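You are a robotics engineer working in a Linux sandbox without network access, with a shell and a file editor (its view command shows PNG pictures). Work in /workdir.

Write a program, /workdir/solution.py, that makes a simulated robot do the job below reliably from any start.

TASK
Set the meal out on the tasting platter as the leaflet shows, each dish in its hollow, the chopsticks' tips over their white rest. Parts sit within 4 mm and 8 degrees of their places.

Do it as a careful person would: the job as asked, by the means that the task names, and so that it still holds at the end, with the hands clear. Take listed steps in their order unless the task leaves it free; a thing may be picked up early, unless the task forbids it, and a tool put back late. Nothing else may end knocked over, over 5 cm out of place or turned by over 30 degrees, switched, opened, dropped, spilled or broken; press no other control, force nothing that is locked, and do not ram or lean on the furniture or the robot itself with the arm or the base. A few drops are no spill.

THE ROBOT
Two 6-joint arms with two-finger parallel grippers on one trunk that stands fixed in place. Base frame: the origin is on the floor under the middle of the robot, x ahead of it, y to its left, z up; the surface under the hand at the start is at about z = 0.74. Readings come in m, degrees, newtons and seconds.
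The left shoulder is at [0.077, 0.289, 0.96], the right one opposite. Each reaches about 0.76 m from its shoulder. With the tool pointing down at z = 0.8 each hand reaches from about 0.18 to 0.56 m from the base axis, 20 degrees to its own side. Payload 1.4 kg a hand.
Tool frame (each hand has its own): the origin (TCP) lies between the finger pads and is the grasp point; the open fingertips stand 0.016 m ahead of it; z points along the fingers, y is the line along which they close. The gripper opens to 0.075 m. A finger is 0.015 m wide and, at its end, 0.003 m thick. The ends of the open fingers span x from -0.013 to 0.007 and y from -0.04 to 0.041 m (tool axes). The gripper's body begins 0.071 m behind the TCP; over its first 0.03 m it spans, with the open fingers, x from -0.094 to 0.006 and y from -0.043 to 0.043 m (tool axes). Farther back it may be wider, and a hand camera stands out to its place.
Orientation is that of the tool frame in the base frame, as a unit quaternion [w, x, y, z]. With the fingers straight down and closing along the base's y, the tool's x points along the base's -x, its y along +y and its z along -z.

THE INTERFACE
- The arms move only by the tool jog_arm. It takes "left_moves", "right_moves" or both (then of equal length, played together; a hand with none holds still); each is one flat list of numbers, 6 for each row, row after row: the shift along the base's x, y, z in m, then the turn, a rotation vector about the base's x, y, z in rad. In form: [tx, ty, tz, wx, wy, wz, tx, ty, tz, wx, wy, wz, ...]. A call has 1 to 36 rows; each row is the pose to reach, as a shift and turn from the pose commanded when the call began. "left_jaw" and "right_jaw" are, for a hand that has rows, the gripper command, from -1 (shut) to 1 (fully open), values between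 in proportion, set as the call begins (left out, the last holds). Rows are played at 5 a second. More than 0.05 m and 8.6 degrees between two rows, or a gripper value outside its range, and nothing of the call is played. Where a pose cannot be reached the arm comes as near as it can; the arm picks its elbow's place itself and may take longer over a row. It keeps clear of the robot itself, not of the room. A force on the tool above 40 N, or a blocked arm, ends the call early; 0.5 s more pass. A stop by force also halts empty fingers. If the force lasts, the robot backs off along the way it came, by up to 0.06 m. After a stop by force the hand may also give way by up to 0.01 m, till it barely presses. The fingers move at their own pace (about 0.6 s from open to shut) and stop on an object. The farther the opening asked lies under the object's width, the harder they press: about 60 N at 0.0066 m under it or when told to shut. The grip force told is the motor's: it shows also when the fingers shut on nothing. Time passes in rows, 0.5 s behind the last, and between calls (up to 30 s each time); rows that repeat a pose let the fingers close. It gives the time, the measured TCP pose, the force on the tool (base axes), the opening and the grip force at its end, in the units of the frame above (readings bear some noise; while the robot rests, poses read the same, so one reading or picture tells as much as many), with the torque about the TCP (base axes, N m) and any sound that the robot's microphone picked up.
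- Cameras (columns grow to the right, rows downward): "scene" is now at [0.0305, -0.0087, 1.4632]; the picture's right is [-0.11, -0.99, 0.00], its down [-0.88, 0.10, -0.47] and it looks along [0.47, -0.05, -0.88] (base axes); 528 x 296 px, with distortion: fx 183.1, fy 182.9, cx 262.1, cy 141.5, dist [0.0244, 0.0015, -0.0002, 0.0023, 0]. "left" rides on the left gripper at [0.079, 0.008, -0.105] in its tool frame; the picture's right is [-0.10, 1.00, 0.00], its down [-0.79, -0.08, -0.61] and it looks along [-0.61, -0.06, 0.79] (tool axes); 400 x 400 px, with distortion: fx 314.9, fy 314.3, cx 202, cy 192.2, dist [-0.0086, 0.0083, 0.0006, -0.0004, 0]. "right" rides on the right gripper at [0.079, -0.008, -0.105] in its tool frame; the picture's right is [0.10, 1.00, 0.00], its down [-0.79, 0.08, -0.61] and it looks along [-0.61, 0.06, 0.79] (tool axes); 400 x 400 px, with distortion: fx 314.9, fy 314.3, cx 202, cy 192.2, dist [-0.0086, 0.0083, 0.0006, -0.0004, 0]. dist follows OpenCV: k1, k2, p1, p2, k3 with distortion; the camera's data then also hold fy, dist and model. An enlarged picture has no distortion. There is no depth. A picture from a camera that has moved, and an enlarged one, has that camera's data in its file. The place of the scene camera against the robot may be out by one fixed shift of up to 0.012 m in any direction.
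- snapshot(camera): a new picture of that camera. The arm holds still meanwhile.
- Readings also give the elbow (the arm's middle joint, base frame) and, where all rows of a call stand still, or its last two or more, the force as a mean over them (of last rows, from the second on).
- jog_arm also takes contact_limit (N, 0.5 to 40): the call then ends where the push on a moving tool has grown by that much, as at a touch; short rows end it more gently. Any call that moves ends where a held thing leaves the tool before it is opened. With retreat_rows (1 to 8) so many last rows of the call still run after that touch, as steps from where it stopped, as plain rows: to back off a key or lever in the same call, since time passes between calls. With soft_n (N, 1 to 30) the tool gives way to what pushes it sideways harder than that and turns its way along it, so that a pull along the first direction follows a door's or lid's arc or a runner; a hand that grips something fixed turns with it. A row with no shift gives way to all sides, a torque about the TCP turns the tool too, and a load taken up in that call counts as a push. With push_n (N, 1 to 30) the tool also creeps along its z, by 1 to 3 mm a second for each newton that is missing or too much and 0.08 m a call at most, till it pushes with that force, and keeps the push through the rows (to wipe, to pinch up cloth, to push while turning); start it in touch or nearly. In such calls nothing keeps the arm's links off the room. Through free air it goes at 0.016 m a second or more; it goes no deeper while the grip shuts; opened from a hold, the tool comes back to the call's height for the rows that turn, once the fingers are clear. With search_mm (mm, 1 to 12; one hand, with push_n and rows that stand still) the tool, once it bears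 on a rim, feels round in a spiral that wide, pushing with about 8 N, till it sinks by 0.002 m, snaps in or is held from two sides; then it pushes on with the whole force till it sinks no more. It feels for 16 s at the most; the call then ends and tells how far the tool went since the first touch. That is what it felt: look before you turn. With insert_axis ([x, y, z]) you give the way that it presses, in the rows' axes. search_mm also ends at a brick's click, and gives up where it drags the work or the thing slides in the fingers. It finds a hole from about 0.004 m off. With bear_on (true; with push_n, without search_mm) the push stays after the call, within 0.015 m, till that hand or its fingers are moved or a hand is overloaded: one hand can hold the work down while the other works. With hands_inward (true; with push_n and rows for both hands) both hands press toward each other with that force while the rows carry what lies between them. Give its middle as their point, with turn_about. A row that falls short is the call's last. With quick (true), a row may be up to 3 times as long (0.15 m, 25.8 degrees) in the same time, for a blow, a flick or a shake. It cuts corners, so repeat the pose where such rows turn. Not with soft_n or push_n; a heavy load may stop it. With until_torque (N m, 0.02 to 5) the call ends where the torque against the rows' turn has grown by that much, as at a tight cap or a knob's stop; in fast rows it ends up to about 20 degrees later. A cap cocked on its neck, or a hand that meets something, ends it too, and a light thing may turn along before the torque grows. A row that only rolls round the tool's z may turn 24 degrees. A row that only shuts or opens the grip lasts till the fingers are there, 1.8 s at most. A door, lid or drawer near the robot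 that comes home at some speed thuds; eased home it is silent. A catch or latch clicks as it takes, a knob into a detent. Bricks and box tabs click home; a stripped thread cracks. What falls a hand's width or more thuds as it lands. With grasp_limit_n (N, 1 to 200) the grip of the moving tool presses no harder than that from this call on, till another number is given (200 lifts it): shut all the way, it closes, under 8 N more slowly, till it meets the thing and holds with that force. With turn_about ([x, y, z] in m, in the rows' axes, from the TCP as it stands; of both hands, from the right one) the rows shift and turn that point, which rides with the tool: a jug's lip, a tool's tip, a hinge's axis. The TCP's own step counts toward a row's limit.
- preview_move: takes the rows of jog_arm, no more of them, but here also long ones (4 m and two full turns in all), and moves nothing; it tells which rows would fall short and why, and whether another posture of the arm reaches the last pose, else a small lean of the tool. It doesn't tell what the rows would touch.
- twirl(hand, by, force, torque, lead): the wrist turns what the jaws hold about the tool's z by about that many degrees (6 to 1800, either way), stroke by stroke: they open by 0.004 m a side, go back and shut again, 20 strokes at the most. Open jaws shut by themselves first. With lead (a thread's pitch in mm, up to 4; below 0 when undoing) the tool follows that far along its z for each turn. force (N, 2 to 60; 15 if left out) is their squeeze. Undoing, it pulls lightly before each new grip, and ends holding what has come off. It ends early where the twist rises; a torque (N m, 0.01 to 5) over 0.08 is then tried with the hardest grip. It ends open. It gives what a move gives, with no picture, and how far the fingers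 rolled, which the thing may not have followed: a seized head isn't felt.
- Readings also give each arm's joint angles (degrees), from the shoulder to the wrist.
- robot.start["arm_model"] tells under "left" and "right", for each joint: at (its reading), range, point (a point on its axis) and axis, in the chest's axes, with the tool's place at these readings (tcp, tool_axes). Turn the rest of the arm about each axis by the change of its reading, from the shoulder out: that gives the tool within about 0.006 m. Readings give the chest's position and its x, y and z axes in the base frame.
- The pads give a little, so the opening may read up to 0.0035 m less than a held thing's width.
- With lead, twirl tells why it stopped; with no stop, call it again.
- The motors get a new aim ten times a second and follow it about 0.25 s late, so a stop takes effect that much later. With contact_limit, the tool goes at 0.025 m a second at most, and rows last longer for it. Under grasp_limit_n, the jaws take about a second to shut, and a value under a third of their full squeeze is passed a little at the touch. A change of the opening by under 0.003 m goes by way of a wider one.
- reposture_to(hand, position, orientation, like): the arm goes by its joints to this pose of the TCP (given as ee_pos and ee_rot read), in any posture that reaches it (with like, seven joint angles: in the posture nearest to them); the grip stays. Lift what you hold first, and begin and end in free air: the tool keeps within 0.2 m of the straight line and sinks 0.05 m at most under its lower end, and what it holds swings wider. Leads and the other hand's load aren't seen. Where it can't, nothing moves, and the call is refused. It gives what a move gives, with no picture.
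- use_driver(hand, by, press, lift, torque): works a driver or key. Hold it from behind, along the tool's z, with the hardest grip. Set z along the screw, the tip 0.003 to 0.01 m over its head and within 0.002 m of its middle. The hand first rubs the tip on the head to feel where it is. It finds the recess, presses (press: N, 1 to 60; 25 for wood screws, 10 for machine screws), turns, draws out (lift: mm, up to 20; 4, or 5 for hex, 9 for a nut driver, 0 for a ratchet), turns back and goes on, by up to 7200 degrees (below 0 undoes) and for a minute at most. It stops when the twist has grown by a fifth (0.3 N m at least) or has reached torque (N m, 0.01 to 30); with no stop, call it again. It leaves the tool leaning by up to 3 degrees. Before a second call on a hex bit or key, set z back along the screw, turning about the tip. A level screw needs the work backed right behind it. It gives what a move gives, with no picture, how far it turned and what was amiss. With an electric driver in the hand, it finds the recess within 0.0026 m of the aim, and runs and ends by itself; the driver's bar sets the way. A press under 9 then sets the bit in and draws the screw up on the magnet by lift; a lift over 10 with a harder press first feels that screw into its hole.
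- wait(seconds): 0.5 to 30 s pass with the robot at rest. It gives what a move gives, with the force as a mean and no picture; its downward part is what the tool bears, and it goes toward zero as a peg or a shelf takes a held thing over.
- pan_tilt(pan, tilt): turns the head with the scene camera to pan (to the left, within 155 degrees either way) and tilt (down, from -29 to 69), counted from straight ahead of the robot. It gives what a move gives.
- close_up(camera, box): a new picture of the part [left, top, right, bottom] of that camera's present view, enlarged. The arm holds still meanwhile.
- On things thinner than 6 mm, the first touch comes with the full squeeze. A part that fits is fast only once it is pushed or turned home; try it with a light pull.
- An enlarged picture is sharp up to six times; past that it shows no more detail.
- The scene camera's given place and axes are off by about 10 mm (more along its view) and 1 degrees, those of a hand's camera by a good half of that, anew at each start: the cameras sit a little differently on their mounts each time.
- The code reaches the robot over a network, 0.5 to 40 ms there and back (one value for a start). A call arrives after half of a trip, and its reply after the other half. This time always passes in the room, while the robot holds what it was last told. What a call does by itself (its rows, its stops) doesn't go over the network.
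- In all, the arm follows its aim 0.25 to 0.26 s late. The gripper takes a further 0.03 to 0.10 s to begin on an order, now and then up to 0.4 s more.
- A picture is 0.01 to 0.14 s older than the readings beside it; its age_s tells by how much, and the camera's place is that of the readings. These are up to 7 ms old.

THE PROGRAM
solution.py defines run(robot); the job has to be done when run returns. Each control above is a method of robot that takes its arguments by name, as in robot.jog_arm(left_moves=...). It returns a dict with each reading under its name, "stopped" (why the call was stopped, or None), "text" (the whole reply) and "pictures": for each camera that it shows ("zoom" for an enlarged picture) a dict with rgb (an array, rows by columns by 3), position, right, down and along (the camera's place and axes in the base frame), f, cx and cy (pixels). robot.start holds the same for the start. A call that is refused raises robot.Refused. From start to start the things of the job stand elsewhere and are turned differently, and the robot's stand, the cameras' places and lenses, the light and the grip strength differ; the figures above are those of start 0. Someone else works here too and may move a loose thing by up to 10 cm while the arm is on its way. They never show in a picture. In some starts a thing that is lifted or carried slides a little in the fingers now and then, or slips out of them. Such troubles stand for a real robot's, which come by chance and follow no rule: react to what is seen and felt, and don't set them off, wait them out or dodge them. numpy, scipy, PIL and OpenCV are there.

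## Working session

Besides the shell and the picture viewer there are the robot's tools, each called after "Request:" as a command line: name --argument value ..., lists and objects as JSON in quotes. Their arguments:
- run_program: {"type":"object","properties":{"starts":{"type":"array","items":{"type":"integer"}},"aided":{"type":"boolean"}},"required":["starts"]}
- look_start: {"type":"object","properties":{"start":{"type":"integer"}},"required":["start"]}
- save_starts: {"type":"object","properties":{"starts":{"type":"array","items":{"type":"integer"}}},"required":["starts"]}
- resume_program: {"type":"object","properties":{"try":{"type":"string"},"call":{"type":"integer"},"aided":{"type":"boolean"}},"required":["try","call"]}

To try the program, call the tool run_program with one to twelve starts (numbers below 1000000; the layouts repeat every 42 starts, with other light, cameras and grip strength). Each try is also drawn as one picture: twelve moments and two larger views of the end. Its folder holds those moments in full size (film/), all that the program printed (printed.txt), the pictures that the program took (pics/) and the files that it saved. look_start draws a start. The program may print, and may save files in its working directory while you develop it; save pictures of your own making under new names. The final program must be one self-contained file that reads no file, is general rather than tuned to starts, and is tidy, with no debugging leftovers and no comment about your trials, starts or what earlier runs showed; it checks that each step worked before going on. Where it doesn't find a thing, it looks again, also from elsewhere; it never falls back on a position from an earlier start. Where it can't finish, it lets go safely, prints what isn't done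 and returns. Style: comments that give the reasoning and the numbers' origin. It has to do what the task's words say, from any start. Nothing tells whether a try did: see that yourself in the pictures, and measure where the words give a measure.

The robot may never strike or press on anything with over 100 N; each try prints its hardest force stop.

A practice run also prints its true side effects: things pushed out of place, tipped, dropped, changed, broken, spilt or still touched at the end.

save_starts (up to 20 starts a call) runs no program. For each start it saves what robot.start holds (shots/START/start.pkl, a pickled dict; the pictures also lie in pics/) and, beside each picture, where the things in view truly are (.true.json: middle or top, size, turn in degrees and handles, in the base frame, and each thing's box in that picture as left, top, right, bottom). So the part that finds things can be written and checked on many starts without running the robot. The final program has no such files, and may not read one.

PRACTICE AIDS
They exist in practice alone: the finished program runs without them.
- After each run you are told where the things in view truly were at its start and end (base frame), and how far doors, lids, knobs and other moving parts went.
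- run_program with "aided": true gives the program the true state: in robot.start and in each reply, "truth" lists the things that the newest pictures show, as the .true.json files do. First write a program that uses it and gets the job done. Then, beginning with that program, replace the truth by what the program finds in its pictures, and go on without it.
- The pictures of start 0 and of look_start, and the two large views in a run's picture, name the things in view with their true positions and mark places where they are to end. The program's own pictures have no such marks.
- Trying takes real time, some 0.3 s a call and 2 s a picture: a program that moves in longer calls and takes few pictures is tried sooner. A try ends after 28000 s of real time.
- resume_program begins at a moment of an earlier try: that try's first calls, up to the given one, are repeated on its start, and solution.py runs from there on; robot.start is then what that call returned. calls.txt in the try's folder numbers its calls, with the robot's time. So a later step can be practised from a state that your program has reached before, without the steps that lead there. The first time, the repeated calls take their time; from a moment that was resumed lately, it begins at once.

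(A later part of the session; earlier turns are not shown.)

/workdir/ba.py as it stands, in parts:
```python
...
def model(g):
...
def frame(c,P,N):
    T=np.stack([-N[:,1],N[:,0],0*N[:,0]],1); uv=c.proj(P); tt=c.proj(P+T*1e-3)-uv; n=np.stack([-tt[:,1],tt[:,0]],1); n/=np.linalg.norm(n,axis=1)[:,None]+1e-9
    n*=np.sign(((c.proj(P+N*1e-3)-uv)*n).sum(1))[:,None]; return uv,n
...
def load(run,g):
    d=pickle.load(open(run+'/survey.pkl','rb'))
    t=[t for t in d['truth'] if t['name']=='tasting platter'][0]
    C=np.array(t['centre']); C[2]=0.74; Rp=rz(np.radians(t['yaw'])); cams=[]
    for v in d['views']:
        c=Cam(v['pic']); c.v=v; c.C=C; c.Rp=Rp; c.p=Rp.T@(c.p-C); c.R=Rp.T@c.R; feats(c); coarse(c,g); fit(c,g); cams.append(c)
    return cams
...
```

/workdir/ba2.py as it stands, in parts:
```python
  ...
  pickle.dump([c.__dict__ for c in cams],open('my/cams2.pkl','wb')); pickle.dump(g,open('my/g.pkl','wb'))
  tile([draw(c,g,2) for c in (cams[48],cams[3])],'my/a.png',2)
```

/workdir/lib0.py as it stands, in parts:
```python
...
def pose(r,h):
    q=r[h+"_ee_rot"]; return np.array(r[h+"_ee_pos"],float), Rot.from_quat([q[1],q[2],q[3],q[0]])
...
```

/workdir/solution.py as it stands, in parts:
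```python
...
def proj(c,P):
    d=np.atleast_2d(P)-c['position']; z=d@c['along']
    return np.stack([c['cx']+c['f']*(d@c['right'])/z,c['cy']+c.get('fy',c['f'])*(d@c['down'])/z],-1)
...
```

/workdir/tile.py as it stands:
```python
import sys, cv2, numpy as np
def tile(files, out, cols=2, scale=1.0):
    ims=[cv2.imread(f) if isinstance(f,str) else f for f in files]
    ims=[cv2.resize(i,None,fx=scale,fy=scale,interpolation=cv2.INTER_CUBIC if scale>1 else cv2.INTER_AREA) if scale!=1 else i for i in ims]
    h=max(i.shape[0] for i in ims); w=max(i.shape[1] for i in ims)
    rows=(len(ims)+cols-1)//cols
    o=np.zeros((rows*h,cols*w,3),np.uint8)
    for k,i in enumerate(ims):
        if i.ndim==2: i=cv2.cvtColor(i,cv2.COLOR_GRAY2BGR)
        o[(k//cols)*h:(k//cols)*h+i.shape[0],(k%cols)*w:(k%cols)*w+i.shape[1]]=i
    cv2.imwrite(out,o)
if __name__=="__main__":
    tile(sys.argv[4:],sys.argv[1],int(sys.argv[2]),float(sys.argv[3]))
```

```bash
mkdir -p /workdir/src; cd /workdir; cat > src/10_geometry.py <<'EOF'
import cv2
import numpy as np
from scipy.spatial.transform import Rotation

MM = 1e-3
DEG = np.pi / 180
TABLE = 0.74                              # height of the table top
SIDE = {"left": 1.0, "right": -1.0}


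class Trouble(Exception):
    """A step did not work out; the caller looks again and tries anew."""


# ---------------------------------------------------------------- poses
# A pose is a 4 x 4 matrix. Leading axes of an array hold many poses at once.

def shift(x=0.0, y=0.0, z=0.0):
    x, y, z = np.broadcast_arrays(x, y, z)
    T = np.tile(np.eye(4), x.shape + (1, 1))
    T[..., 0, 3], T[..., 1, 3], T[..., 2, 3] = x, y, z
    return T


def turn(axis, angle):
    i, j = {"x": (1, 2), "y": (2, 0), "z": (0, 1)}[axis]
    T = np.tile(np.eye(4), np.shape(angle) + (1, 1))
    T[..., i, i] = T[..., j, j] = np.cos(angle)
    T[..., j, i] = np.sin(angle)
    T[..., i, j] = -np.sin(angle)
    return T


def twist(v):
    """The pose with the shift v[:3] and the rotation vector v[3:]."""
    v = np.asarray(v, float)
    T = shift(v[..., 0], v[..., 1], v[..., 2])
    T[..., :3, :3] = Rotation.from_rotvec(v[..., 3:]).as_matrix()
    return T


def untwist(T):
    return np.concatenate([T[..., :3, 3], Rotation.from_matrix(T[..., :3, :3]).as_rotvec()], -1)


def inv(T):
    return np.linalg.inv(T)


def apply(T, points):
    return points @ np.swapaxes(T[..., :3, :3], -1, -2) + T[..., None, :3, 3]


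def unit(v):
    return v / (np.linalg.norm(v, axis=-1, keepdims=True) + 1e-12)


def wrap(angle, period=2 * np.pi):
    return (angle + period / 2) % period - period / 2


def yaw_of(T):
    return np.arctan2(T[..., 1, 0], T[..., 0, 0])


def tilt_of(T):
    return np.arccos(np.clip(T[..., 2, 2], -1, 1))


def upright(x, y, z, yaw=0.0):
    return shift(x, y, z) @ turn("z", yaw)


def pointing(yaw, pitch=0.0, lean=0.0):
    """Tool axes: fingers down, camera looking along yaw. Pitch tips the fingers ahead about the
    closing line, lean tips the closing line itself."""
    return turn("z", yaw) @ turn("x", lean) @ turn("y", np.pi - pitch)


def spread(*sigmas):
    return np.diag(np.square(sigmas))


# ---------------------------------------------------------------- the arms' geometry
# Link lengths as robot.start["arm_model"] gives them. The six angles are: swing about the
# vertical, shoulder, elbow, wrist pitch, wrist yaw and roll.

UPPER_ARM, FOREARM, WRIST, HAND, TCP_OFFSET = 0.264, 0.2523, 0.074, 0.1665, 0.044
ELBOW_CRANK = 13.76 * DEG                 # the elbow's reading with the arm straight


def shoulder(side):
    return np.array([0.06, 0.3 * SIDE[side], 0.96])


def forward(side, q):
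    q = np.moveaxis(q, -1, 0)
    return (shift(*shoulder(side)) @ turn("z", q[0]) @ shift(x=0.02)
            @ turn("y", q[1]) @ shift(z=UPPER_ARM)
            @ turn("y", q[2] - ELBOW_CRANK) @ shift(z=FOREARM)
            @ turn("y", q[3] + ELBOW_CRANK) @ shift(z=WRIST)
            @ turn("x", q[4]) @ turn("z", q[5]) @ shift(TCP_OFFSET, 0, HAND))


def inverse(side, T):
    """Joint angles for a tool pose; out of reach, the elbow comes out straight."""
    w = T[..., :3, 3] - HAND * T[..., :3, 2] - TCP_OFFSET * T[..., :3, 0] - shoulder(side)
    swing = np.arctan2(w[..., 1], w[..., 0])
    M = turn("z", -swing) @ T
    slope = np.arctan2(M[..., 0, 2], M[..., 2, 2]) % (2 * np.pi)
    M = turn("y", -slope) @ M
    wag = np.arctan2(-M[..., 1, 2], M[..., 2, 2])
    roll = yaw_of(turn("x", -wag) @ M)
    out = np.hypot(w[..., 0], w[..., 1]) - 0.02 - WRIST * np.sin(slope)
    up = w[..., 2] - WRIST * np.cos(slope)
    bend = np.arccos(np.clip((out ** 2 + up ** 2 - UPPER_ARM ** 2 - FOREARM ** 2)
                             / (2 * UPPER_ARM * FOREARM), -1, 1))
    lift = np.arctan2(out, up) - np.arctan2(FOREARM * np.sin(bend), UPPER_ARM + FOREARM * np.cos(bend))
    elbow = bend + ELBOW_CRANK
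    return np.stack([swing, lift, elbow, slope - lift - elbow, wag, roll], -1)


# The joints' ranges, less about a degree and a half for the command's lead. The elbow keeps 12
# degrees from straight, where friction alone would read as a large force on the tool.
JOINT_LOW = np.array([-120, -60, 26, -86, -86, -116]) * DEG
JOINT_HIGH = np.array([120, 116, 165, 86, 86, 116]) * DEG


def joint_margin(q):
    return np.minimum(q - JOINT_LOW, JOINT_HIGH - q).min(-1)


def camera_mount(side):
    """The hand camera's axes (right, down, along) and place in the tool frame, as the task says."""
    s = SIDE[side]
    T = shift(0.079, 0.008 * s, -0.105)
    axes = [[-0.0975 * s, 0.9952, 0.0], [-0.7877, -0.0766 * s, -0.6113], [-0.6083, -0.0602 * s, 0.7914]]
    T[:3, :3] = Rotation.from_matrix(np.transpose(axes)).as_matrix()
    return T


EOF
cat > src/20_picture.py <<'EOF'
# ---------------------------------------------------------------- pictures

class Picture:
    """A picture with the true pose of its camera (as far as known) and with its colour cast removed."""

    def __init__(self, data, pose, gains):
        self.pose = pose
        self.focal = np.array([data["f"], data.get("fy", data["f"])])
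        self.centre = np.array([data["cx"], data["cy"]])
        self.distortion = np.array(data.get("dist", np.zeros(5)), float)
        self.raw = data["rgb"].astype(np.float32)
        self.size = np.array(self.raw.shape[1::-1])
        self.hidden = np.zeros(self.raw.shape[:2], np.uint8)
        self.balance(gains)

    def balance(self, gains):
        """Channels: log brightness, warmth (red over blue) and greenness. The last two are the
        same in light and shade; the 20 added to the sum keeps them calm in the dark."""
        r, g, b = np.moveaxis(cv2.GaussianBlur(self.raw * np.float32(gains), (0, 0), 0.8), -1, 0)
        total = r + g + b + 20
        self.colour = np.dstack([np.log(total), (r - b) / total, (2 * g - r - b) / total])

    @property
    def eye(self):
        return self.pose[:3, 3]

    def depth(self, points):
        return (points - self.eye) @ self.pose[:3, 2]

    def project(self, points):
        d = (points - self.eye) @ self.pose[:3, :3]
        x, y = np.moveaxis(d[..., :2] / np.maximum(d[..., 2:], 0.005), -1, 0)
        k1, k2, p1, p2, k3 = self.distortion
        r = np.minimum(x * x + y * y, 3.0)
        radial = 1 + r * (k1 + r * (k2 + r * k3))
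        bent = np.stack([x * radial + 2 * p1 * x * y + p2 * (r + 2 * x * x),
                         y * radial + p1 * (r + 2 * y * y) + 2 * p2 * x * y], -1)
        return bent * self.focal + self.centre

    def on_plane(self, pixels, z):
        """Where the rays through these pixels meet the level plane at height z."""
        xy = ((np.asarray(pixels, float) - self.centre) / self.focal).reshape(-1, 1, 2)
        xy = cv2.undistortPoints(xy, np.eye(3), self.distortion)[:, 0]
        rays = np.c_[xy, np.ones(len(xy))] @ self.pose[:3, :3].T
        return self.eye + rays * ((z - self.eye[2]) / np.minimum(rays[:, 2:], -1e-3))

    def inside(self, pixels, border=0):
        return ((pixels >= border) & (pixels <= self.size - 1 - border)).all(-1)

    def outline(self, points):
        """Mask of the convex body with these corners."""
        mask = np.zeros_like(self.hidden)
        points = points[self.depth(points) > 0.01]
        if len(points) > 2:
            corners = np.clip(self.project(points), -4000, 4000)
            cv2.fillConvexPoly(mask, cv2.convexHull(np.round(corners).astype(np.int32)), 1)
        return mask

    def hide(self, points, border=3):
        """Mark what lies behind a convex body as not to be measured."""
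        self.hidden |= cv2.dilate(self.outline(points), np.ones((2 * border + 1,) * 2, np.uint8))


def sample(image, pixels, mode=cv2.INTER_LINEAR):
    pixels = pixels.astype(np.float32)
    return cv2.remap(image, pixels[..., 0], pixels[..., 1], mode, borderMode=cv2.BORDER_REPLICATE)


# ---------------------------------------------------------------- fitting a shape's edges
# A shape tells, for a given eye, points on its visible edges, each with the edge's direction, the
# way out of the shape and a kind. It also scores colour profiles that cross those edges.

STEP = 0.5                                # pixels between the samples of a profile
FLANK = 6                                 # samples that a score needs on each side


class Edges:
    """The edges of a shape at a pose as one picture shows them, and their scores across."""

    def __init__(self, shape, pose, picture, reach):
        self.picture = picture
        local, along, outward, kind = shape.edges(apply(inv(pose), picture.eye[None])[0])
        points = apply(pose, local)
        pixels = picture.project(points)
        keep = picture.inside(pixels, 3) & (picture.depth(points) > 0.03)
        keep[keep] = picture.hidden[tuple(np.round(pixels[keep, ::-1]).astype(int).T)] == 0
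        self.local, self.pixels, self.kind = local[keep], pixels[keep], kind[keep]
        along = picture.project(apply(pose, self.local + MM * along[keep])) - self.pixels
        outward = picture.project(apply(pose, self.local + MM * outward[keep])) - self.pixels
        normals = unit(along[:, ::-1] * [1, -1])
        self.normals = normals * np.where((normals * outward).sum(1) < 0, -1, 1)[:, None]
        n = int(np.ceil(reach / STEP))
        self.offsets = np.arange(-n, n + 1) * STEP
        self.scores = np.zeros((len(self.local), 2 * n + 1))
        if keep.any():
            across = np.arange(-n - FLANK, n + FLANK + 1) * STEP
            line = self.pixels[:, None] + self.normals[:, None] * across[:, None]
            # Averaging along the edge calms grain and speckles.
            aside = self.normals[:, None, ::-1] * [1, -1]
            profiles = np.mean([sample(picture.colour, line + k * aside) for k in (-1.2, 0, 1.2)], 0)
            blocked = (sample(picture.hidden, line, cv2.INTER_NEAREST) > 0) | ~picture.inside(line)
            self.scores = shape.score(profiles, self.kind) * ~blocked[:, FLANK:-FLANK]
        self.jacobian = np.stack(
            [((picture.project(apply(pose @ twist(1e-5 * e), self.local)) - self.pixels) * self.normals).sum(1)
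             for e in np.eye(6)], 1) / 1e-5

    def peaks(self, expected, width):
        """For each point the offset of the best edge near the expected one, and its score."""
        near = np.exp(-0.5 * ((self.offsets - expected[:, None]) / width) ** 2)
        s = self.scores
        is_peak = np.zeros(s.shape, bool)
        is_peak[:, 1:-1] = (s[:, 1:-1] >= s[:, :-2]) & (s[:, 1:-1] > s[:, 2:])
        rated = np.where(is_peak, np.sqrt(np.clip(s, 0, 9)) * near, 0)
        rows = np.arange(len(s))
        j = np.clip(rated.argmax(1), 1, s.shape[1] - 2)
        a, b, c = s[rows, j - 1], s[rows, j], s[rows, j + 1]
        fine = np.clip(0.5 * (a - c) / np.minimum(a - 2 * b + c, -1e-9), -0.5, 0.5)
        return self.offsets[j] + fine * STEP, np.where(is_peak[rows, j], b, 0)


def beside(profiles, k):
    """The profiles' values k samples outward of each place that is scored."""
    return profiles[:, FLANK + k:profiles.shape[1] - FLANK + k]


class Fit:
    """A shape's pose from the pictures' edges and a prior. The covariances are those of a twist in
    the shape's own frame."""

    PIXEL_NOISE = 1.2                     # well over the scatter, since neighbours err together

    def __init__(self, shape, pictures, pose, covariance, reaches=(6, 4, 3, 3)):
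        prior, self.pose = np.linalg.inv(covariance), pose
        for reach in reaches:
            self.edges = [Edges(shape, self.pose, picture, reach) for picture in pictures]
            J = np.concatenate([e.jacobian for e in self.edges])
            drift = untwist(inv(pose) @ self.pose)
            step = np.zeros(6)
            for width in (reach, reach / 2, reach / 3):
                found, score = np.concatenate([e.peaks(e.jacobian @ step, width) for e in self.edges], 1)
                for _ in range(3):
                    miss = found - J @ step
                    weight = np.clip(score - 0.5, 0, 1) / (1 + (1.5 * miss / width) ** 2) ** 2
                    self.information = (J.T * weight) @ J / self.PIXEL_NOISE ** 2
                    pull = (J.T * weight) @ found / self.PIXEL_NOISE ** 2
                    step = np.linalg.solve(self.information + prior, pull - prior @ drift)
            self.pose = self.pose @ twist(step)
        self.covariance = np.linalg.inv(self.information + prior)
        self.kind = np.concatenate([e.kind for e in self.edges])
        self.hits = (np.abs(found - J @ step) < 1.2) & (score > 1)
        self.share = self.hits.mean() if len(self.hits) else 0.0


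def search(shape, picture, pose, covariance, tries=3000, seed=0):
    """The pose within the prior's spread whose edges collect the highest score: random trial
    poses, drawn ever closer round the best ones while the scores are blurred less and less."""
    rng = np.random.default_rng(seed)
    root = np.linalg.cholesky(covariance)
    edges = Edges(shape, pose, picture, 1)
    if len(edges.local) < 8:
        return pose
    sway = np.percentile(np.linalg.norm(edges.jacobian @ root, axis=1), 80)
    edges = Edges(shape, pose, picture, float(np.clip(3.5 * sway, 4, 60)))
    J, rows = edges.jacobian @ root, np.arange(len(edges.local))
    best, scale = np.zeros((1, 6)), 1.3
    while True:
        blur = max(0.2 * sway * scale, 1.0)
        evidence = cv2.dilate(np.float32(np.clip(edges.scores, 0, 2)), np.ones((1, 2 * int(blur) + 1)))
        evidence = cv2.GaussianBlur(evidence, (2 * int(3 * blur / STEP) + 1, 1), blur / STEP)
        trial = np.r_[best, best[rng.integers(len(best), size=tries)] + scale * rng.normal(size=(tries, 6))]
        columns = np.clip(np.round((trial @ J.T - edges.offsets[0]) / STEP), 0, evidence.shape[1] - 1)
        merit = evidence[rows, columns.astype(int)].mean(1) - 0.006 * (trial ** 2).sum(1)
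        best = trial[np.argsort(-merit)[:30]]
        if sway * scale < 1.5:
            return pose @ twist(root @ best[0])
        scale *= 0.5


EOF
cat > src/30_platter.py <<'EOF'
# ---------------------------------------------------------------- the platter
# Its frame lies on the table under its middle, x to the right and y to the back as the leaflet's
# view from above has it. The measures were taken from close-ups.

PLATTER_HALF = np.array([0.185, 0.125])
PLATTER_TOP, HOLLOW_FLOOR = 0.020, 0.016
BACK_ROW, SUSHI_ROW, REST_ROW = 0.066, -0.0217, -0.0855
SUSHI_X = (np.arange(6) - 2.5) * 0.0538
# Hollows: middle, then the radius or the half sides.
HOLLOWS = {"lasagne": (-0.1244, BACK_ROW, 0.029, 0.029), "pot": (-0.0477, BACK_ROW, 0.0222),
           "roll": (0.0361, BACK_ROW, 0.0455, 0.0207), "cookie": (0.1327, BACK_ROW, 0.030),
           "rest": (-0.0398, REST_ROW, 0.0089, 0.0267),
           **{f"sushi{i}": (x, SUSHI_ROW, 0.0202) for i, x in enumerate(SUSHI_X)}}
WOODEN_REST_X, WOODEN_REST_TOP = 0.070, 0.041


def box_corners(half_x, half_y, low, high):
    return np.array([(x, y, z) for x in (-half_x, half_x) for y in (-half_y, half_y) for z in (low, high)])


def ring(n):
    a = np.arange(n) * 2 * np.pi / n
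    return np.c_[np.cos(a), np.sin(a), np.zeros(n)]


def contour(halves, spacing):
    """Points round a circle (one measure) or a rectangle (two), with their outward normals."""
    if len(halves) == 1:
        normals = ring(int(2 * np.pi * halves[0] / spacing))
        return halves[0] * normals, normals
    points, normals = [], []
    for axis in (0, 1):
        n = max(int(2 * halves[1 - axis] / spacing), 3)
        run = np.outer(np.linspace(-1, 1, n) * (halves[1 - axis] - 2 * MM), np.eye(3)[1 - axis])
        for normal in (np.eye(3)[axis], -np.eye(3)[axis]):
            points.append(run + halves[axis] * normal)
            normals.append(np.tile(normal, (n, 1)))
    return np.concatenate(points), np.concatenate(normals)


class Platter:
    """Its outline, where wood ends, and the dark line round each hollow."""

    OUTLINE, HOLLOW = 0, 1

    def __init__(self):
        parts = [contour(PLATTER_HALF, 6 * MM)] + [contour(h[2:], 4 * MM) for h in HOLLOWS.values()]
        middles = [(0, 0, 0)] + [(*h[:2], 0) for h in HOLLOWS.values()]
        self.points = np.concatenate([p + middle for (p, _), middle in zip(parts, middles)])
        self.normals = np.concatenate([n for _, n in parts])
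        self.kind = (np.arange(len(self.points)) >= len(parts[0][0])).astype(int)

    def edges(self, eye):
        # Where the eye sees a wall, the line is at the wall's foot; else it is at the rim.
        toward = ((eye - self.points) * self.normals).sum(1) > 0
        hollow = self.kind == self.HOLLOW
        points = self.points + self.normals * (0.3 * MM * (hollow & toward))[:, None]
        points[:, 2] = np.where(toward == hollow, PLATTER_TOP - 0.5 * MM, hollow * (HOLLOW_FLOOR + 0.5 * MM))
        return points, np.cross([0, 0, 1], self.normals), self.normals, self.kind

    def score(self, profiles, kind):
        light, warmth = profiles[..., 0], profiles[..., 1]
        wood_within, wood_beyond = beside(warmth, -5) > 0.17, beside(warmth, 5) > 0.17
        valley = (beside(light, -3) + beside(light, 3) - 2 * beside(light, 0)) / 0.03
        ending = (beside(warmth, -2) - beside(warmth, 2)) / 0.06
        return wood_within * np.where(kind[:, None] == self.HOLLOW, valley * wood_beyond, ending)


PLATTER = Platter()
WOODEN_REST = box_corners(0.008, 0.026, PLATTER_TOP, WOODEN_REST_TOP) + (WOODEN_REST_X, REST_ROW, 0)


EOF
cat > t.py <<'EOF'
exec("".join(open(f'src/{n}.py').read() for n in ('10_geometry','20_picture','30_platter')))
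import pickle
from ba2 import getcams
np.set_printoptions(precision=2,suppress=True,linewidth=200)
# finger tips in the camera frame, from the five openings
def tips(rgb):
    g=cv2.GaussianBlur(rgb.astype(np.float32),(0,0),0.6); w=(g[...,0]-g[...,2]); thr=np.median(w[100:200,60:340])*0.45
    m=(w<thr).astype(np.uint8); m[:125]=0; m[:,:70]=0; m[:,330:]=0; m[200:]=0
    n,l,st,_=cv2.connectedComponentsWithStats(m); out=[]
    for i in range(1,n):
        if st[i,1]+st[i,3]==200 and st[i,4]>200:
            ys,xs=np.nonzero(l==i); out.append((xs[ys<=ys.min()+2].mean(),ys.min()-0.5))
    return sorted(out)
M={(0,'left'):[-10.6,-.1,5.6,-.2,.5,-.06],(0,'right'):[-1.95,-.4,2.5,-.77,-.45,.06],(3,'left'):[5.3,-4.5,1,-.1,.24,.05],(3,'right'):[2.3,-7.7,2.5,.45,-.08,0]}
for s in (0,3):
    d=pickle.load(open(f'runs/006_start{s}/survey.pkl','rb'))
    for h in SIDE:
        m=np.array(M[s,h]); C=camera_mount(h); C[:3,3]+=m[:3]*MM; C[:3,:3]=twist(np.r_[0,0,0,m[3:]*DEG])[:3,:3]@C[:3,:3]
        obs=[]
        for j in d['jaws']:
            if j['h']==h:
                t=tips(j['pic']['rgb']); o=j['r'][h+'_opening']; pic=Picture(j['pic'],C,(1,1,1))
                if len(t)==2: obs+=[(-1,o,t[0]),(1,o,t[1])]
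        from scipy.optimize import least_squares
        f=lambda x:np.ravel([pic.project(np.array([x[0],x[1]+sg*(o/2*1e3+x[3]),x[2]])*MM)-t for sg,o,t in obs])
        r=least_squares(f,[0,0,16,1]); print(s,h,r.x,np.abs(r.fun).mean(),len(obs))
EOF
python3 t.py
```

```text
0 left [ 5.6   0.29 17.11  1.71] 0.3032604240827057 8
0 right [ 5.42 -0.58 14.73  1.59] 0.21154471846121758 8
3 left [ 5.22  0.11 15.85  1.6 ] 0.270610556170384 8
3 right [ 5.31 -0.47 17.94  1.56] 0.15158309716797014 8
```

```bash
cd /workdir; cat > t.py <<'EOF'
exec("".join(open(f'src/{n}.py').read() for n in ('10_geometry','20_picture','30_platter')))
import pickle
from tile import tile
d=pickle.load(open('runs/006_start0/survey.pkl','rb'))
h='right'; m=np.array([-1.95,-0.9,3.7,-.77,-.45,.06]); C=camera_mount(h); C[:3,3]+=m[:3]*MM; C[:3,:3]=twist(np.r_[0,0,0,m[3:]*DEG])[:3,:3]@C[:3,:3]
J=[j for j in d['jaws'] if j['h']==h]; out=[]
def view(j,fn,A,B):
    pic=Picture(j['pic'],C,(1,1,1)); a=np.arange(*A,.2); b=np.arange(*B,.2); X,Y=np.meshgrid(a,b)
    im=cv2.remap(pic.raw,*np.moveaxis(pic.project(fn(X,Y)*MM).astype(np.float32),-1,0),cv2.INTER_CUBIC)
    im=(np.clip(im/255,0,1)**0.55*255).astype(np.uint8)[:,:,::-1].copy()
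    for x in range(A[0],A[1],10): u=int((x-A[0])*5); im[::4,u]=(0,255,255); cv2.putText(im,str(x),(u+2,12),0,0.4,(0,255,255))
    for y in range(B[0],B[1],10): v=int((y-B[0])*5); im[v,::4]=(0,255,255); cv2.putText(im,str(y),(2,v-2),0,0.4,(0,255,255))
    return im
out.append(view(J[0],lambda Y,Z:np.stack([0*Y+6,Y,Z],-1),(-60,60),(-90,30)))
o=J[4]['r'][h+'_opening']*500
out.append(view(J[4],lambda X,Z:np.stack([X,0*X+o,Z],-1),(-100,20),(-90,30)))
tile(out,'my/a.png',2)
EOF
python3 t.py
```

```text
(no output)
```

View /workdir/my/a.png

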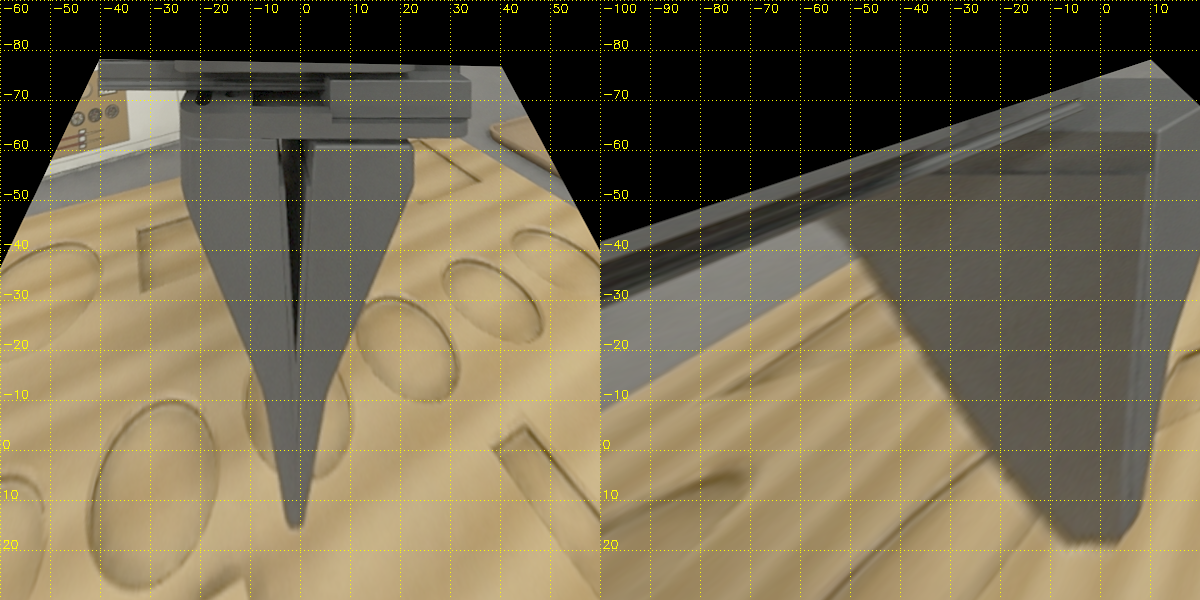

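```bash
cd /workdir; cat > src/40_calibration.py <<'EOF'
# ---------------------------------------------------------------- calibration

class Calibration:
    """One Kalman filter over all that the readings get wrong, fed by every view of the platter.

    It holds the platter's place, the scene camera's error and, for each arm: the joints' zero
    errors, their sag under the arm's weight, their play, a small rest that wanders with the
    posture, and the error of the camera's mount."""

    WANDER = np.array([0.06, 0.08, 0.1, 0.12, 0.1, 0.1]) * DEG
    # What one view cannot be trusted beyond, however many edges it has.
    VIEW_FLOOR = spread(0.25 * MM, 0.25 * MM, 0.5 * MM, 0.1 * DEG, 0.1 * DEG, 0.06 * DEG)

    def __init__(self):
        blocks = {"platter": (np.zeros(3), [0.05, 0.05, 10 * DEG]),
                  "scene": (np.zeros(6), [0.014] * 3 + [1.2 * DEG] * 3)}
        for side in SIDE:
            blocks[side, "zero"] = (np.array([0, 0, -1.6, 0, 0, 0]) * DEG,
                                    np.array([0.6, 1.2, 1.8, 2, 1.5, 2.5]) * DEG)
            blocks[side, "sag"] = (np.array([0.1, 2.0, 0.8]) * DEG, np.array([0.5, 0.7, 0.4]) * DEG)
            blocks[side, "play"] = (np.array([0.19, 0.06, 0.04, 0.05, 0.11, 0.06]) * DEG, np.full(6, 0.04 * DEG))
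            blocks[side, "wander"] = (np.zeros(6), self.WANDER)
            blocks[side, "mount"] = (np.zeros(6), [0.006] * 3 + [0.5 * DEG] * 3)
        self.x = np.concatenate([mean for mean, _ in blocks.values()])
        self.P = spread(*np.concatenate([sigma for _, sigma in blocks.values()]))
        ends = np.cumsum([len(mean) for mean, _ in blocks.values()])
        self.at = {name: slice(end - len(blocks[name][0]), end) for name, end in zip(blocks, ends)}

    def part(self, name, x=None):
        return (self.x if x is None else x)[..., self.at[name]]

    def platter(self, x=None):
        px, py, yaw = np.moveaxis(self.part("platter", x), -1, 0)
        return upright(px, py, TABLE, yaw)

    def joint_error(self, side, q, slack, x=None):
        sag = self.part((side, "sag"), x)
        slope = np.sin(q[..., 1:4].sum(-1)) * np.cos(q[..., 4])
        error = (self.part((side, "zero"), x) + self.part((side, "wander"), x)
                 - self.part((side, "play"), x) * slack + 0 * q)
        error[..., 1] += sag[..., 0] * np.sin(q[..., 1])
        error[..., 2] += sag[..., 1] * np.sin(q[..., 1] + q[..., 2] - ELBOW_CRANK)
        error[..., 2:4] += (sag[..., 2] * slope)[..., None] * [1, 0.5]
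        return error

    def tool(self, side, q, slack, x=None):
        return forward(side, q + self.joint_error(side, q, slack, x))

    def mount(self, side, x=None):
        return camera_mount(side) @ twist(self.part((side, "mount"), x))

    def joints(self, side, pose, slack=0.0):
        """The readings at which the tool truly has this pose."""
        true = inverse(side, pose)
        return true - self.joint_error(side, true - self.joint_error(side, true, slack), slack)

    def jacobian(self, model, x):
        """How the twist of a pose (or a plain vector) that model(x) gives changes with the state."""
        now, near = model(x), model(x + 1e-6 * np.eye(len(x)))
        return (untwist(inv(now) @ near) if now.ndim == 2 else near - now).T / 1e-6

    def doubt(self, model):
        H = self.jacobian(model, self.x)
        return H @ self.P @ H.T + self.VIEW_FLOOR

    def learn_pose(self, model, pose, covariance):
        """Take in a pose that was fitted with doubt(model) as its prior."""
        x = self.x
        for _ in range(3):
            H = self.jacobian(model, x)
            S = H @ self.P @ H.T + self.VIEW_FLOOR
            gain = self.P @ H.T @ np.linalg.inv(S)
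            x = self.x + gain @ (untwist(inv(model(x)) @ pose) + H @ (x - self.x))
        values, vectors = np.linalg.eigh(S - covariance)
        root = gain @ vectors * np.sqrt(np.maximum(values, 0))
        self.x, self.P = x, self.P - root @ root.T

    def learn_values(self, model, values, noise):
        x = self.x
        for _ in range(3):
            H = self.jacobian(model, x)
            gain = self.P @ H.T @ np.linalg.inv(H @ self.P @ H.T + noise ** 2 * np.eye(len(values)))
            x = self.x + gain @ (values - model(x) + H @ (x - self.x))
        self.x, self.P = x, self.P - gain @ H @ self.P
        self.P = (self.P + self.P.T) / 2

    def forget(self, name, keep, sigmas):
        at = self.at[name]
        self.P[at] *= keep
        self.P[:, at] *= keep
        self.P[at, at] += (1 - keep ** 2) * spread(*sigmas)

    def moved(self, side, travel):
        """After some 15 degrees of joint travel, the wandering part is a new one."""
        keep = np.exp(-travel / (15 * DEG))
        self.x[self.at[side, "wander"]] *= keep
        self.forget((side, "wander"), keep, self.WANDER)

    def put_platter(self, pose, sigma):
        self.x[self.at["platter"]] = pose[0, 3], pose[1, 3], yaw_of(pose)
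        self.forget("platter", 0.0, [sigma, sigma, sigma / 0.2])


EOF
cat > src/50_arm.py <<'EOF'
# ---------------------------------------------------------------- moving an arm

FULL_OPENING = 0.075
FINGERTIP = 0.016                         # ahead of the TCP
# A finger in slices from its tip back: z, its x from and to, and its thickness (from the hand
# camera's pictures).
FINGER = np.array([(16, -6, 5.5, 2.5), (0, -21, 7, 5), (-12, -32, 7, 8), (-52, -64, 8, 25), (-70, -76, 8, 25)]) * MM


def finger_slices(sign, opening, slices):
    return np.array([(x, sign * (opening / 2 + y), z) for z, x0, x1, thick in slices
                     for x in (x0, x1) for y in (0, thick)])


class Arm:
    # Friction holds a joint until the command leads it by this much (from the readings' lag).
    BAND = np.array([0.26, 0.82, 0.6, 0.42, 0.4, 0.4]) * DEG
    PLAY_WIDTH = np.array([0.2, 0.1, 0.1, 0.1, 0.12, 0.1]) * DEG

    def __init__(self, robot, side, calibration):
        self.robot, self.side, self.cal = robot, side, calibration
        self.read(robot.start)
        self.aim = forward(side, self.q)  # the pose last commanded, from which rows count
        self.slack = np.zeros(6)          # where each joint is within its play, -1 to 1

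    def read(self, reply):
        w, x, y, z = reply[self.side + "_ee_rot"]
        pose = shift(*reply[self.side + "_ee_pos"])
        pose[:3, :3] = Rotation.from_quat([x, y, z, w]).as_matrix()
        self.q = inverse(self.side, pose)
        self.opening = reply[self.side + "_opening"]
        self.reply = reply

    @property
    def pose(self):
        return self.cal.tool(self.side, self.q, self.slack)

    def send(self, aims, **options):
        rows = np.c_[aims[:, :3, 3] - self.aim[:3, 3],
                     Rotation.from_matrix(aims[:, :3, :3] @ self.aim[:3, :3].T).as_rotvec()]
        reply = self.robot.jog_arm(**{self.side + "_moves": rows.ravel().tolist()}, **options)
        self.read(reply)
        self.aim = forward(self.side, self.q) if reply["stopped"] else aims[-1]
        return reply["stopped"]

    def follow(self, path, rest=1, **options):
        """Play a path of joint angles, one a row. Each joint is led by its friction band, so that
        all start together and end on the path."""
        start, lead = self.q, inverse(self.side, self.aim) - self.q
        aims, last, slack = [], self.q, self.slack
        for q in path:
            moving = np.abs(q - last) > 0.02 * DEG
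            toward = np.sign(q - last)
            # A joint that goes on the way it went keeps the lead that it has shown to need.
            goes_on = (lead * toward > 0.6 * self.BAND) & (lead * toward < 1.5 * self.BAND)
            lead = np.where(moving & ~goes_on, toward * self.BAND, lead)
            last = np.where(moving, q, last)
            aims.append(q + lead)
        aims = forward(self.side, np.array(aims + aims[-1:] * rest))
        stopped = None
        for part in np.array_split(aims, int(np.ceil(len(aims) / 36))):
            stopped = stopped or self.send(part, **options)
        trail = np.array([start, *path[:-1], self.q])
        trail[1:-1] += np.linspace(0, 1, len(trail))[1:-1, None] * (self.q - path[-1])
        for step in np.diff(trail, axis=0):
            self.slack = np.clip(self.slack + step / self.PLAY_WIDTH, -1, 1)
        self.cal.moved(self.side, np.linalg.norm(self.q - start))
        if stopped:
            raise Trouble(f"the {self.side} arm was stopped: {stopped}")

    def run(self, way, speed, **options):
        """Go along a finely spaced way of joint angles at up to speed (m/s), easing in and out."""
        poses = forward(self.side, way)
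        steps = untwist(inv(poses[:-1]) @ poses[1:])
        # In rows: five a second, and turns of at most 6 degrees, which leaves room for the lead.
        length = np.maximum(np.linalg.norm(steps[:, :3], axis=1) * 5 / speed,
                            np.linalg.norm(steps[:, 3:], axis=1) / min(6 * DEG, 40 * DEG * speed))
        length = np.r_[0, np.cumsum(length + 1e-9)]
        n = int(np.ceil(length[-1])) + (2 if length[-1] > 1.5 else 0)
        pace = np.minimum(np.minimum(np.arange(1, n + 1), np.arange(n, 0, -1)), 2.5)
        marks = np.cumsum(pace) / pace.sum() * length[-1]
        self.follow(np.stack([np.interp(marks, length, joint) for joint in way.T], 1), **options)

    def line(self, pose, speed=0.08, **options):
        """A straight move of the tool to a true pose."""
        start, s = self.pose, np.linspace(0, 1, 20)[:, None]
        poses = start @ twist(s * untwist(inv(start) @ pose))
        way = self.cal.joints(self.side, poses, self.slack)
        slack = np.clip(self.slack + (way[-1] - way[-4]) * 3 / self.PLAY_WIDTH, -1, 1)
        way += s * (self.cal.joints(self.side, pose, slack) - way[-1])
        self.run(np.clip(way, JOINT_LOW - DEG, JOINT_HIGH + DEG), speed, **options)

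    def settle(self, pose, tolerance=0.5 * MM, rounds=4):
        """Creep up on a true pose; returns how far the TCP is left from it."""
        for _ in range(rounds):
            miss = untwist(inv(self.pose) @ pose)
            if np.linalg.norm(miss[:3]) < tolerance and np.linalg.norm(miss[3:]) < 0.7 * DEG:
                break
            self.line(pose)
        return np.linalg.norm(self.pose[:3, 3] - pose[:3, 3])

    def swing(self, pose, speed=0.2, **options):
        """A long move by the joints, which never leaves the arm's reach."""
        s = np.linspace(0, 1, 40)[:, None]
        self.run(self.q + s * (self.cal.joints(self.side, pose) - self.q), speed, **options)

    def jaw(self, opening, rows=4, **options):
        command = float(np.clip(2 * opening / FULL_OPENING - 1, -1, 1))
        self.send(np.tile(self.aim, (rows, 1, 1)), **{self.side + "_jaw": command}, **options)

    def fingers(self):
        """The hand as its own camera sees it, as convex bodies in the tool frame."""
        bodies = [finger_slices(sign, self.opening, part) for sign in (-1, 1) for part in (FINGER[:3], FINGER[2:])]
        return bodies + [box_corners(0.05, 0.07, -0.075, -0.061) - (0.042, 0, 0)]


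EOF
cat > src/60_eyes.py <<'EOF'
# ---------------------------------------------------------------- looking

HEAD_PAN, HEAD_TILT = 0.0, 55.0           # the whole table is in view
# The point of a fingertip that is outermost in the hand camera's picture, from the inner face.
TIP_APEX = np.array([5.4, 1.6, 16.0]) * MM


class Eyes:
    """Takes pictures, gives them their true poses, and feeds the calibration."""

    def __init__(self, robot, calibration, arms):
        self.robot, self.cal, self.arms = robot, calibration, arms
        self.gains = {name: np.ones(3) for name in ("scene", *SIDE)}
        self.head = None                  # the scene camera's pose and lens as they are read

    def camera(self, name, x=None):
        if name == "scene":
            return self.head.pose @ twist(self.cal.part("scene", x))
        arm = self.arms[name]
        return self.cal.tool(name, arm.q, arm.slack, x) @ self.cal.mount(name, x)

    def aim_head(self):
        self.robot.pan_tilt(pan=HEAD_PAN, tilt=HEAD_TILT)
        data = self.robot.snapshot(camera="scene")["pictures"]["scene"]
        pose = shift(*data["position"])
        pose[:3, :3] = Rotation.from_matrix(np.c_[data["right"], data["down"], data["along"]]).as_matrix()
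        self.head = Picture(data, pose, np.ones(3))
        spots = np.array([(x, y, TABLE) for x in np.arange(0.3, 0.75, 0.02) for y in np.arange(-0.5, 0.5, 0.02)])
        self.white_balance("scene", sample(self.head.raw, self.head.project(spots)[None])[0])
        self.head.balance(self.gains["scene"])

    def white_balance(self, name, table_colours):
        """The table is grey, and most of the given pixels show it."""
        cast = np.median(table_colours / (table_colours.mean(1, keepdims=True) + 1), 0)
        self.gains[name] = cast.mean() / cast

    def take(self, name, box=None):
        if box is None:
            data = self.robot.snapshot(camera=name)["pictures"][name]
        else:
            data = self.robot.close_up(camera=name, box=[int(v) for v in box])["pictures"]["zoom"]
        picture = Picture(data, self.camera(name), self.gains[name])
        picture.name = name
        if name != "scene":
            for body in self.arms[name].fingers():
                picture.hide(apply(self.arms[name].pose, body))
        return picture

    def zoom(self, points):
        """A close-up from the scene camera that holds all these points."""
        self.head.pose, read = self.camera("scene"), self.head.pose
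        pixels = self.head.project(points)
        self.head.pose = read
        low, high = np.floor(pixels.min(0)), np.ceil(pixels.max(0))
        return self.take("scene", [*np.clip(low, 0, self.head.size - 12), *np.clip(high, 12, self.head.size)])

    def fit_platter(self, picture, hunt=False):
        """Fit the platter in a picture, which then gets its pose from it."""
        def seen(x):
            return inv(self.camera(picture.name, x)) @ self.cal.platter(x)
        picture.hide(apply(self.cal.platter(), WOODEN_REST))
        doubt, pose = self.cal.doubt(seen), self.cal.platter()
        start = search(PLATTER, picture, pose, doubt) if hunt else pose
        fit = Fit(PLATTER, [picture], pose, doubt, start=start)
        fit.relative = inv(picture.pose) @ fit.pose
        fit.good = fit.hits[fit.kind == Platter.HOLLOW].sum() >= 12 and fit.share > 0.45
        if fit.good:
            self.cal.learn_pose(seen, fit.relative, fit.covariance)
            picture.pose = self.cal.platter() @ inv(fit.relative)
        return fit

    def find_platter(self, overview):
        """The largest patch of bright wood; its hollows tell which way round it lies."""
        wood = cv2.morphologyEx(np.uint8(overview.colour[..., 1] > 0.24), cv2.MORPH_OPEN, np.ones((3, 3)))
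        xs, ys = np.arange(0.15, 0.85, 0.004), np.arange(-0.5, 0.5, 0.004)
        grid = np.stack([*np.meshgrid(xs, ys, indexing="ij"), np.full((len(xs), len(ys)), TABLE + PLATTER_TOP)], -1)
        plan = sample(np.float32(np.clip((overview.colour[..., 1] - 0.12) / 0.15, 0, 1)), overview.project(grid))
        cells = np.stack(np.meshgrid(*[np.arange(-62, 63) * 0.004] * 2, indexing="ij"), -1)
        best = (-np.inf, None)
        for yaw in np.arange(-180, 0, 3) * DEG:
            outside = (np.abs(cells @ turn("z", yaw)[:2, :2]) - PLATTER_HALF).max(-1)
            match = cv2.filter2D(plan, -1, np.float32(np.where(outside < 0, 1.0, -1.0 * (outside < 0.02))),
                                 borderType=cv2.BORDER_CONSTANT)
            i, j = np.unravel_index(match.argmax(), match.shape)
            best = max(best, (match[i, j], upright(xs[i], ys[j], TABLE, yaw)), key=lambda b: b[0])
        picture = self.zoom(apply(best[1], box_corners(0.21, 0.15, 0, PLATTER_TOP)))
        doubt = spread(5 * MM, 5 * MM, 8 * MM, 1.2 * DEG, 1.2 * DEG, 2 * DEG)
        fits = [Fit(PLATTER, [picture], pose, doubt, start=search(PLATTER, picture, pose, doubt))
                for pose in (best[1], best[1] @ turn("z", np.pi))]
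        fit = max(fits, key=lambda f: f.hits[f.kind == Platter.HOLLOW].sum())
        self.cal.put_platter(upright(*fit.pose[:2, 3], TABLE, yaw_of(fit.pose)), 0.03)
        return self.fit_platter(picture, hunt=True)

    def fit_fingertips(self, picture):
        """Seen against the platter, the two black fingertips fix the camera's place on the hand."""
        side = picture.name
        tips = np.array([TIP_APEX * (1, sign, 1) + (0, sign * self.arms[side].opening / 2, 0) for sign in (-1, 1)])

        def rays(x):
            d = apply(inv(self.cal.mount(side, x)), tips)
            return (d[..., :2] / d[..., 2:]).reshape(*d.shape[:-2], 4)

        glow = cv2.GaussianBlur(picture.raw[..., 0] - picture.raw[..., 2], (0, 0), 0.6)
        found = []
        for u, v in np.round(rays(self.cal.x).reshape(2, 2) * picture.focal + picture.centre).astype(int):
            left, top = max(u - 45, 0), max(v - 45, 0)
            patch = glow[top:v + 60, left:u + 45]
            level = np.median(patch[:25])
            _, labels, stats, _ = cv2.connectedComponentsWithStats(np.uint8(patch < 0.45 * level))
            rooted = [i for i in set(labels[-1]) - {0} if stats[i, cv2.CC_STAT_AREA] > 150]
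            if level < 25 or len(rooted) != 1:
                return False
            rows, columns = np.nonzero(labels == rooted[0])
            end = rows <= rows.min() + 2
            if rows.min() == 0 or np.ptp(columns[end]) > 9 or np.ptp(columns[rows <= rows.min() + 10]) > 22:
                return False
            found.append((left + columns[end].mean(), top + rows.min() - 0.5))
        self.cal.learn_values(rays, ((np.array(found) - picture.centre) / picture.focal).ravel(), 0.7 / picture.focal[0])
        return True


EOF
python3 - <<'EOF'
s=open('/workdir/src/20_picture.py').read()
s=s.replace('''    def __init__(self, shape, pictures, pose, covariance, reaches=(6, 4, 3, 3)):
        prior, self.pose = np.linalg.inv(covariance), pose
''','''    def __init__(self, shape, pictures, pose, covariance, start=None, reaches=(6, 4, 3, 3)):
        prior, self.pose = np.linalg.inv(covariance), pose if start is None else start
''')
open('/workdir/src/20_picture.py','w').write(s)
EOF
cat > build.py <<'EOF'
import sys,glob
def core(upto='99'): return "".join(open(f).read() for f in sorted(glob.glob('/workdir/src/[0-9]*.py')) if f.split('/')[-1][:2]<=upto)
if __name__=="__main__":
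    extra="".join(open(f).read() for f in sys.argv[2:])
    open('/workdir/solution.py','w').write((core(sys.argv[1])+extra).rstrip()+"\n")
EOF
cat > t.py <<'EOF'
import build,pickle,time,sys
exec(build.core())
np.set_printoptions(precision=2,suppress=True,linewidth=200)
class Fake:
    def __init__(s,d): s.d=d; s.start=d['views'][0]['r']
    def pan_tilt(s,**k): pass
    def snapshot(s,camera): return {'pictures':{camera:s.d['scene'] if camera=='scene' else s.pic}}
    def close_up(s,camera,box): return {'pictures':{'zoom':s.d['zooms'][0]}}
for st in (0,3):
    d=pickle.load(open(f'runs/006_start{st}/survey.pkl','rb')); rb=Fake(d); cal=Calibration(); arms={h:Arm(rb,h,cal) for h in SIDE}; eyes=Eyes(rb,cal,arms)
    eyes.aim_head(); t=time.time(); f=eyes.find_platter(eyes.take('scene')); print(eyes.gains['scene'],f.good,f.share,cal.x[:9]*1e3,time.time()-t)
    for h in SIDE:
        arm=arms[h]; prev=None
        for i,v in enumerate([v for v in d['views'] if v['h']==h]):
            q0=arm.q; p0=forward(h,q0); arm.read(v['r']); rb.pic=v['pic']; cal.moved(h,1)
            p=forward(h,arm.q); arm.slack=np.clip((arm.q-inverse(h,p@twist(0.2*untwist(inv(p)@p0))))/(0.4*DEG),-1,1)
            t=time.time(); pic=eyes.take(h); tip=eyes.fit_fingertips(pic) if i<12 else None; pic=eyes.take(h); before=pic.pose@shift(z=.15); f=eyes.fit_platter(pic,hunt=i<4)
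            if i<7 or i%6==0 or not f.good: print(h,i,tip,f.good,round(f.share,2),f.hits.sum(),((pic.pose@shift(z=.15))[:3,3]-before[:3,3])*1e3,round(time.time()-t,2))
        for k in ('zero','sag','play'): print('  ',k,cal.part((h,k))/DEG)
        print('   mount',cal.part((h,'mount'))*1e3,'platter',cal.x[:2]*1e3,cal.x[2]/DEG)
EOF
python3 t.py
```

```text
[0.89 0.99 1.15] True 0.667741935483871 [  512.43  -102.56 -1608.93    -0.98    -0.59    -3.07     9.15     5.99    -5.08] 1.4955005645751953
left 0 True True 0.77 301 [ 1.52  3.06 -2.24] 0.31
left 1 False True 0.87 407 [-1.51  0.59 -1.72] 0.17
left 2 False True 0.75 211 [ 0.08  1.39 -0.15] 0.13
left 3 False True 0.78 344 [ 1.5  -0.44  0.85] 0.14
left 4 True True 0.81 399 [ 0.8  -0.48  1.06] 0.11
left 5 False True 0.87 242 [-0.11  0.8  -1.74] 0.09
left 6 False True 0.83 214 [ 0.15  0.47 -0.01] 0.07
left 12 None True 0.81 358 [-0.01  0.72 -0.16] 0.09
left 18 None True 0.74 264 [3.52 0.24 1.77] 0.05
left 24 None True 0.92 458 [ 0.4  -0.63  0.61] 0.09
left 30 None True 0.54 157 [-2.13 -2.16 -2.23] 0.08
   zero [-0.76  0.21 -2.3  -0.61 -0.21 -2.03]
   sag [0.11 1.94 1.48]
   play [0.18 0.05 0.01 0.02 0.15 0.1 ]
   mount [-1.37  7.13 18.84 19.32 -4.55 12.95] platter [ 501.12 -127.86] -93.18456385626519
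right 0 False True 0.98 420 [ -0.77 -11.78  -5.73] 0.36
right 1 False True 0.89 303 [-2.23 -5.11  2.72] 0.19
right 2 False True 1.0 252 [0.8  0.24 0.3 ] 0.15
right 3 False True 0.96 263 [-4.35 -4.   -0.61] 0.15
right 4 False True 0.93 308 [-0.69 -0.12 -0.21] 0.08
right 5 True True 0.97 430 [-0.35 -1.45  0.24] 0.1
right 6 False True 0.96 352 [-0.19 -0.8   0.23] 0.08
right 12 None True 0.94 264 [-0.23  2.04  0.9 ] 0.08
right 18 None True 0.96 395 [ 1.49  2.18 -0.09] 0.08
right 24 None True 0.85 291 [2.57 3.29 0.62] 0.08
right 30 None True 0.89 349 [ 0.65 -2.12  0.54] 0.09
   zero [-1.41 -0.24 -2.18  1.63  1.15 -0.03]
   sag [0.08 3.01 1.12]
   play [0.14 0.07 0.03 0.04 0.13 0.04]
   mount [-1.25 -0.31  8.38 -6.97  2.59 23.28] platter [ 502.19 -123.95] -93.15530720526088
[0.89 0.99 1.15] False 0.2048 [  467.71    -0.56 -1631.54     0.       0.       0.       0.       0.       0.  ] 1.452791690826416
left 0 True True 0.73 275 [-2.9   2.85 -2.52] 0.31
left 1 False True 0.79 355 [-0.93  1.65 -1.24] 0.2
left 2 False True 0.87 224 [-0.8   0.77 -2.21] 0.15
left 3 False True 0.84 241 [ 0.51  1.15 -0.86] 0.14
left 4 True False 0.16 40 [0. 0. 0.] 0.07
left 5 False False 0.12 47 [0. 0. 0.] 0.07
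left 6 True False 0.15 57 [0. 0. 0.] 0.08
left 7 False False 0.25 131 [0. 0. 0.] 0.08
left 8 True False 0.09 39 [0. 0. 0.] 0.08
left 10 False False 0.05 14 [0. 0. 0.] 0.07
left 11 False False 0.33 127 [0. 0. 0.] 0.08
left 12 None False 0.1 30 [0. 0. 0.] 0.07
left 13 None False 0.06 10 [0. 0. 0.] 0.06
left 14 None False 0.11 61 [0. 0. 0.] 0.08
left 15 None False 0.03 6 [0. 0. 0.] 0.06
left 16 None False 0.11 35 [0. 0. 0.] 0.07
left 17 None False 0.02 10 [0. 0. 0.] 0.07
left 18 None False 0.05 26 [0. 0. 0.] 0.08
left 19 None False 0.23 92 [0. 0. 0.] 0.07
left 20 None False 0.11 59 [0. 0. 0.] 0.08
left 21 None False 0.04 18 [0. 0. 0.] 0.08
left 22 None False 0.12 52 [0. 0. 0.] 0.07
left 23 None False 0.34 119 [0. 0. 0.] 0.07
left 24 None True 0.61 236 [ 0.46 -3.43  1.17] 0.09
left 25 None False 0.11 51 [0. 0. 0.] 0.08
left 26 None False 0.06 15 [0. 0. 0.] 0.07
left 28 None False 0.12 45 [0. 0. 0.] 0.07
left 29 None False 0.06 24 [0. 0. 0.] 0.07
left 30 None False 0.04 13 [0. 0. 0.] 0.07
left 31 None False 0.08 39 [0. 0. 0.] 0.07
left 32 None False 0.23 108 [0. 0. 0.] 0.07
left 33 None False 0.03 6 [0. 0. 0.] 0.06
left 34 None False 0.05 16 [0. 0. 0.] 0.07
left 35 None False 0.08 23 [0. 0. 0.] 0.07
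   zero [ 1.02 -7.95  1.78  1.41  6.51 -0.16]
   sag [3.06 1.25 2.82]
   play [ 0.21 -0.14  0.04  0.09  0.28  0.05]
   mount [-23.48   0.4   43.41  44.26  69.95 120.81] platter [484.96 -41.33] -95.42832501101587
right 0 True True 0.91 393 [  4.82 -14.19  -3.32] 0.31
right 1 False True 0.86 377 [14.45  4.44  7.27] 0.25
right 2 False True 0.9 332 [ 1.66  0.1  -0.12] 0.15
right 3 False True 0.88 336 [1.52 0.86 0.97] 0.19
right 4 False True 0.95 406 [-0.44  0.45 -0.43] 0.09
right 5 False True 0.93 207 [ 0.69 -0.4   0.56] 0.08
right 6 True True 0.96 291 [ 1.49 -0.57 -0.18] 0.09
right 12 None True 0.78 345 [0.98 0.02 0.07] 0.09
right 18 None True 0.89 230 [ 1.22 -0.25 -0.16] 0.09
right 24 None True 0.93 334 [-0.15  0.71 -0.02] 0.08
right 30 None True 0.85 409 [0.1  0.52 0.03] 0.09
   zero [-1.18 -0.17 -1.39 -2.32 -0.13 -4.05]
   sag [0.07 2.55 0.66]
   play [0.15 0.05 0.06 0.03 0.12 0.03]
   mount [-6.6  -2.54 -1.87 -0.64 -9.09 -0.6 ] platter [499.75 -17.69] -93.68965946151047
```

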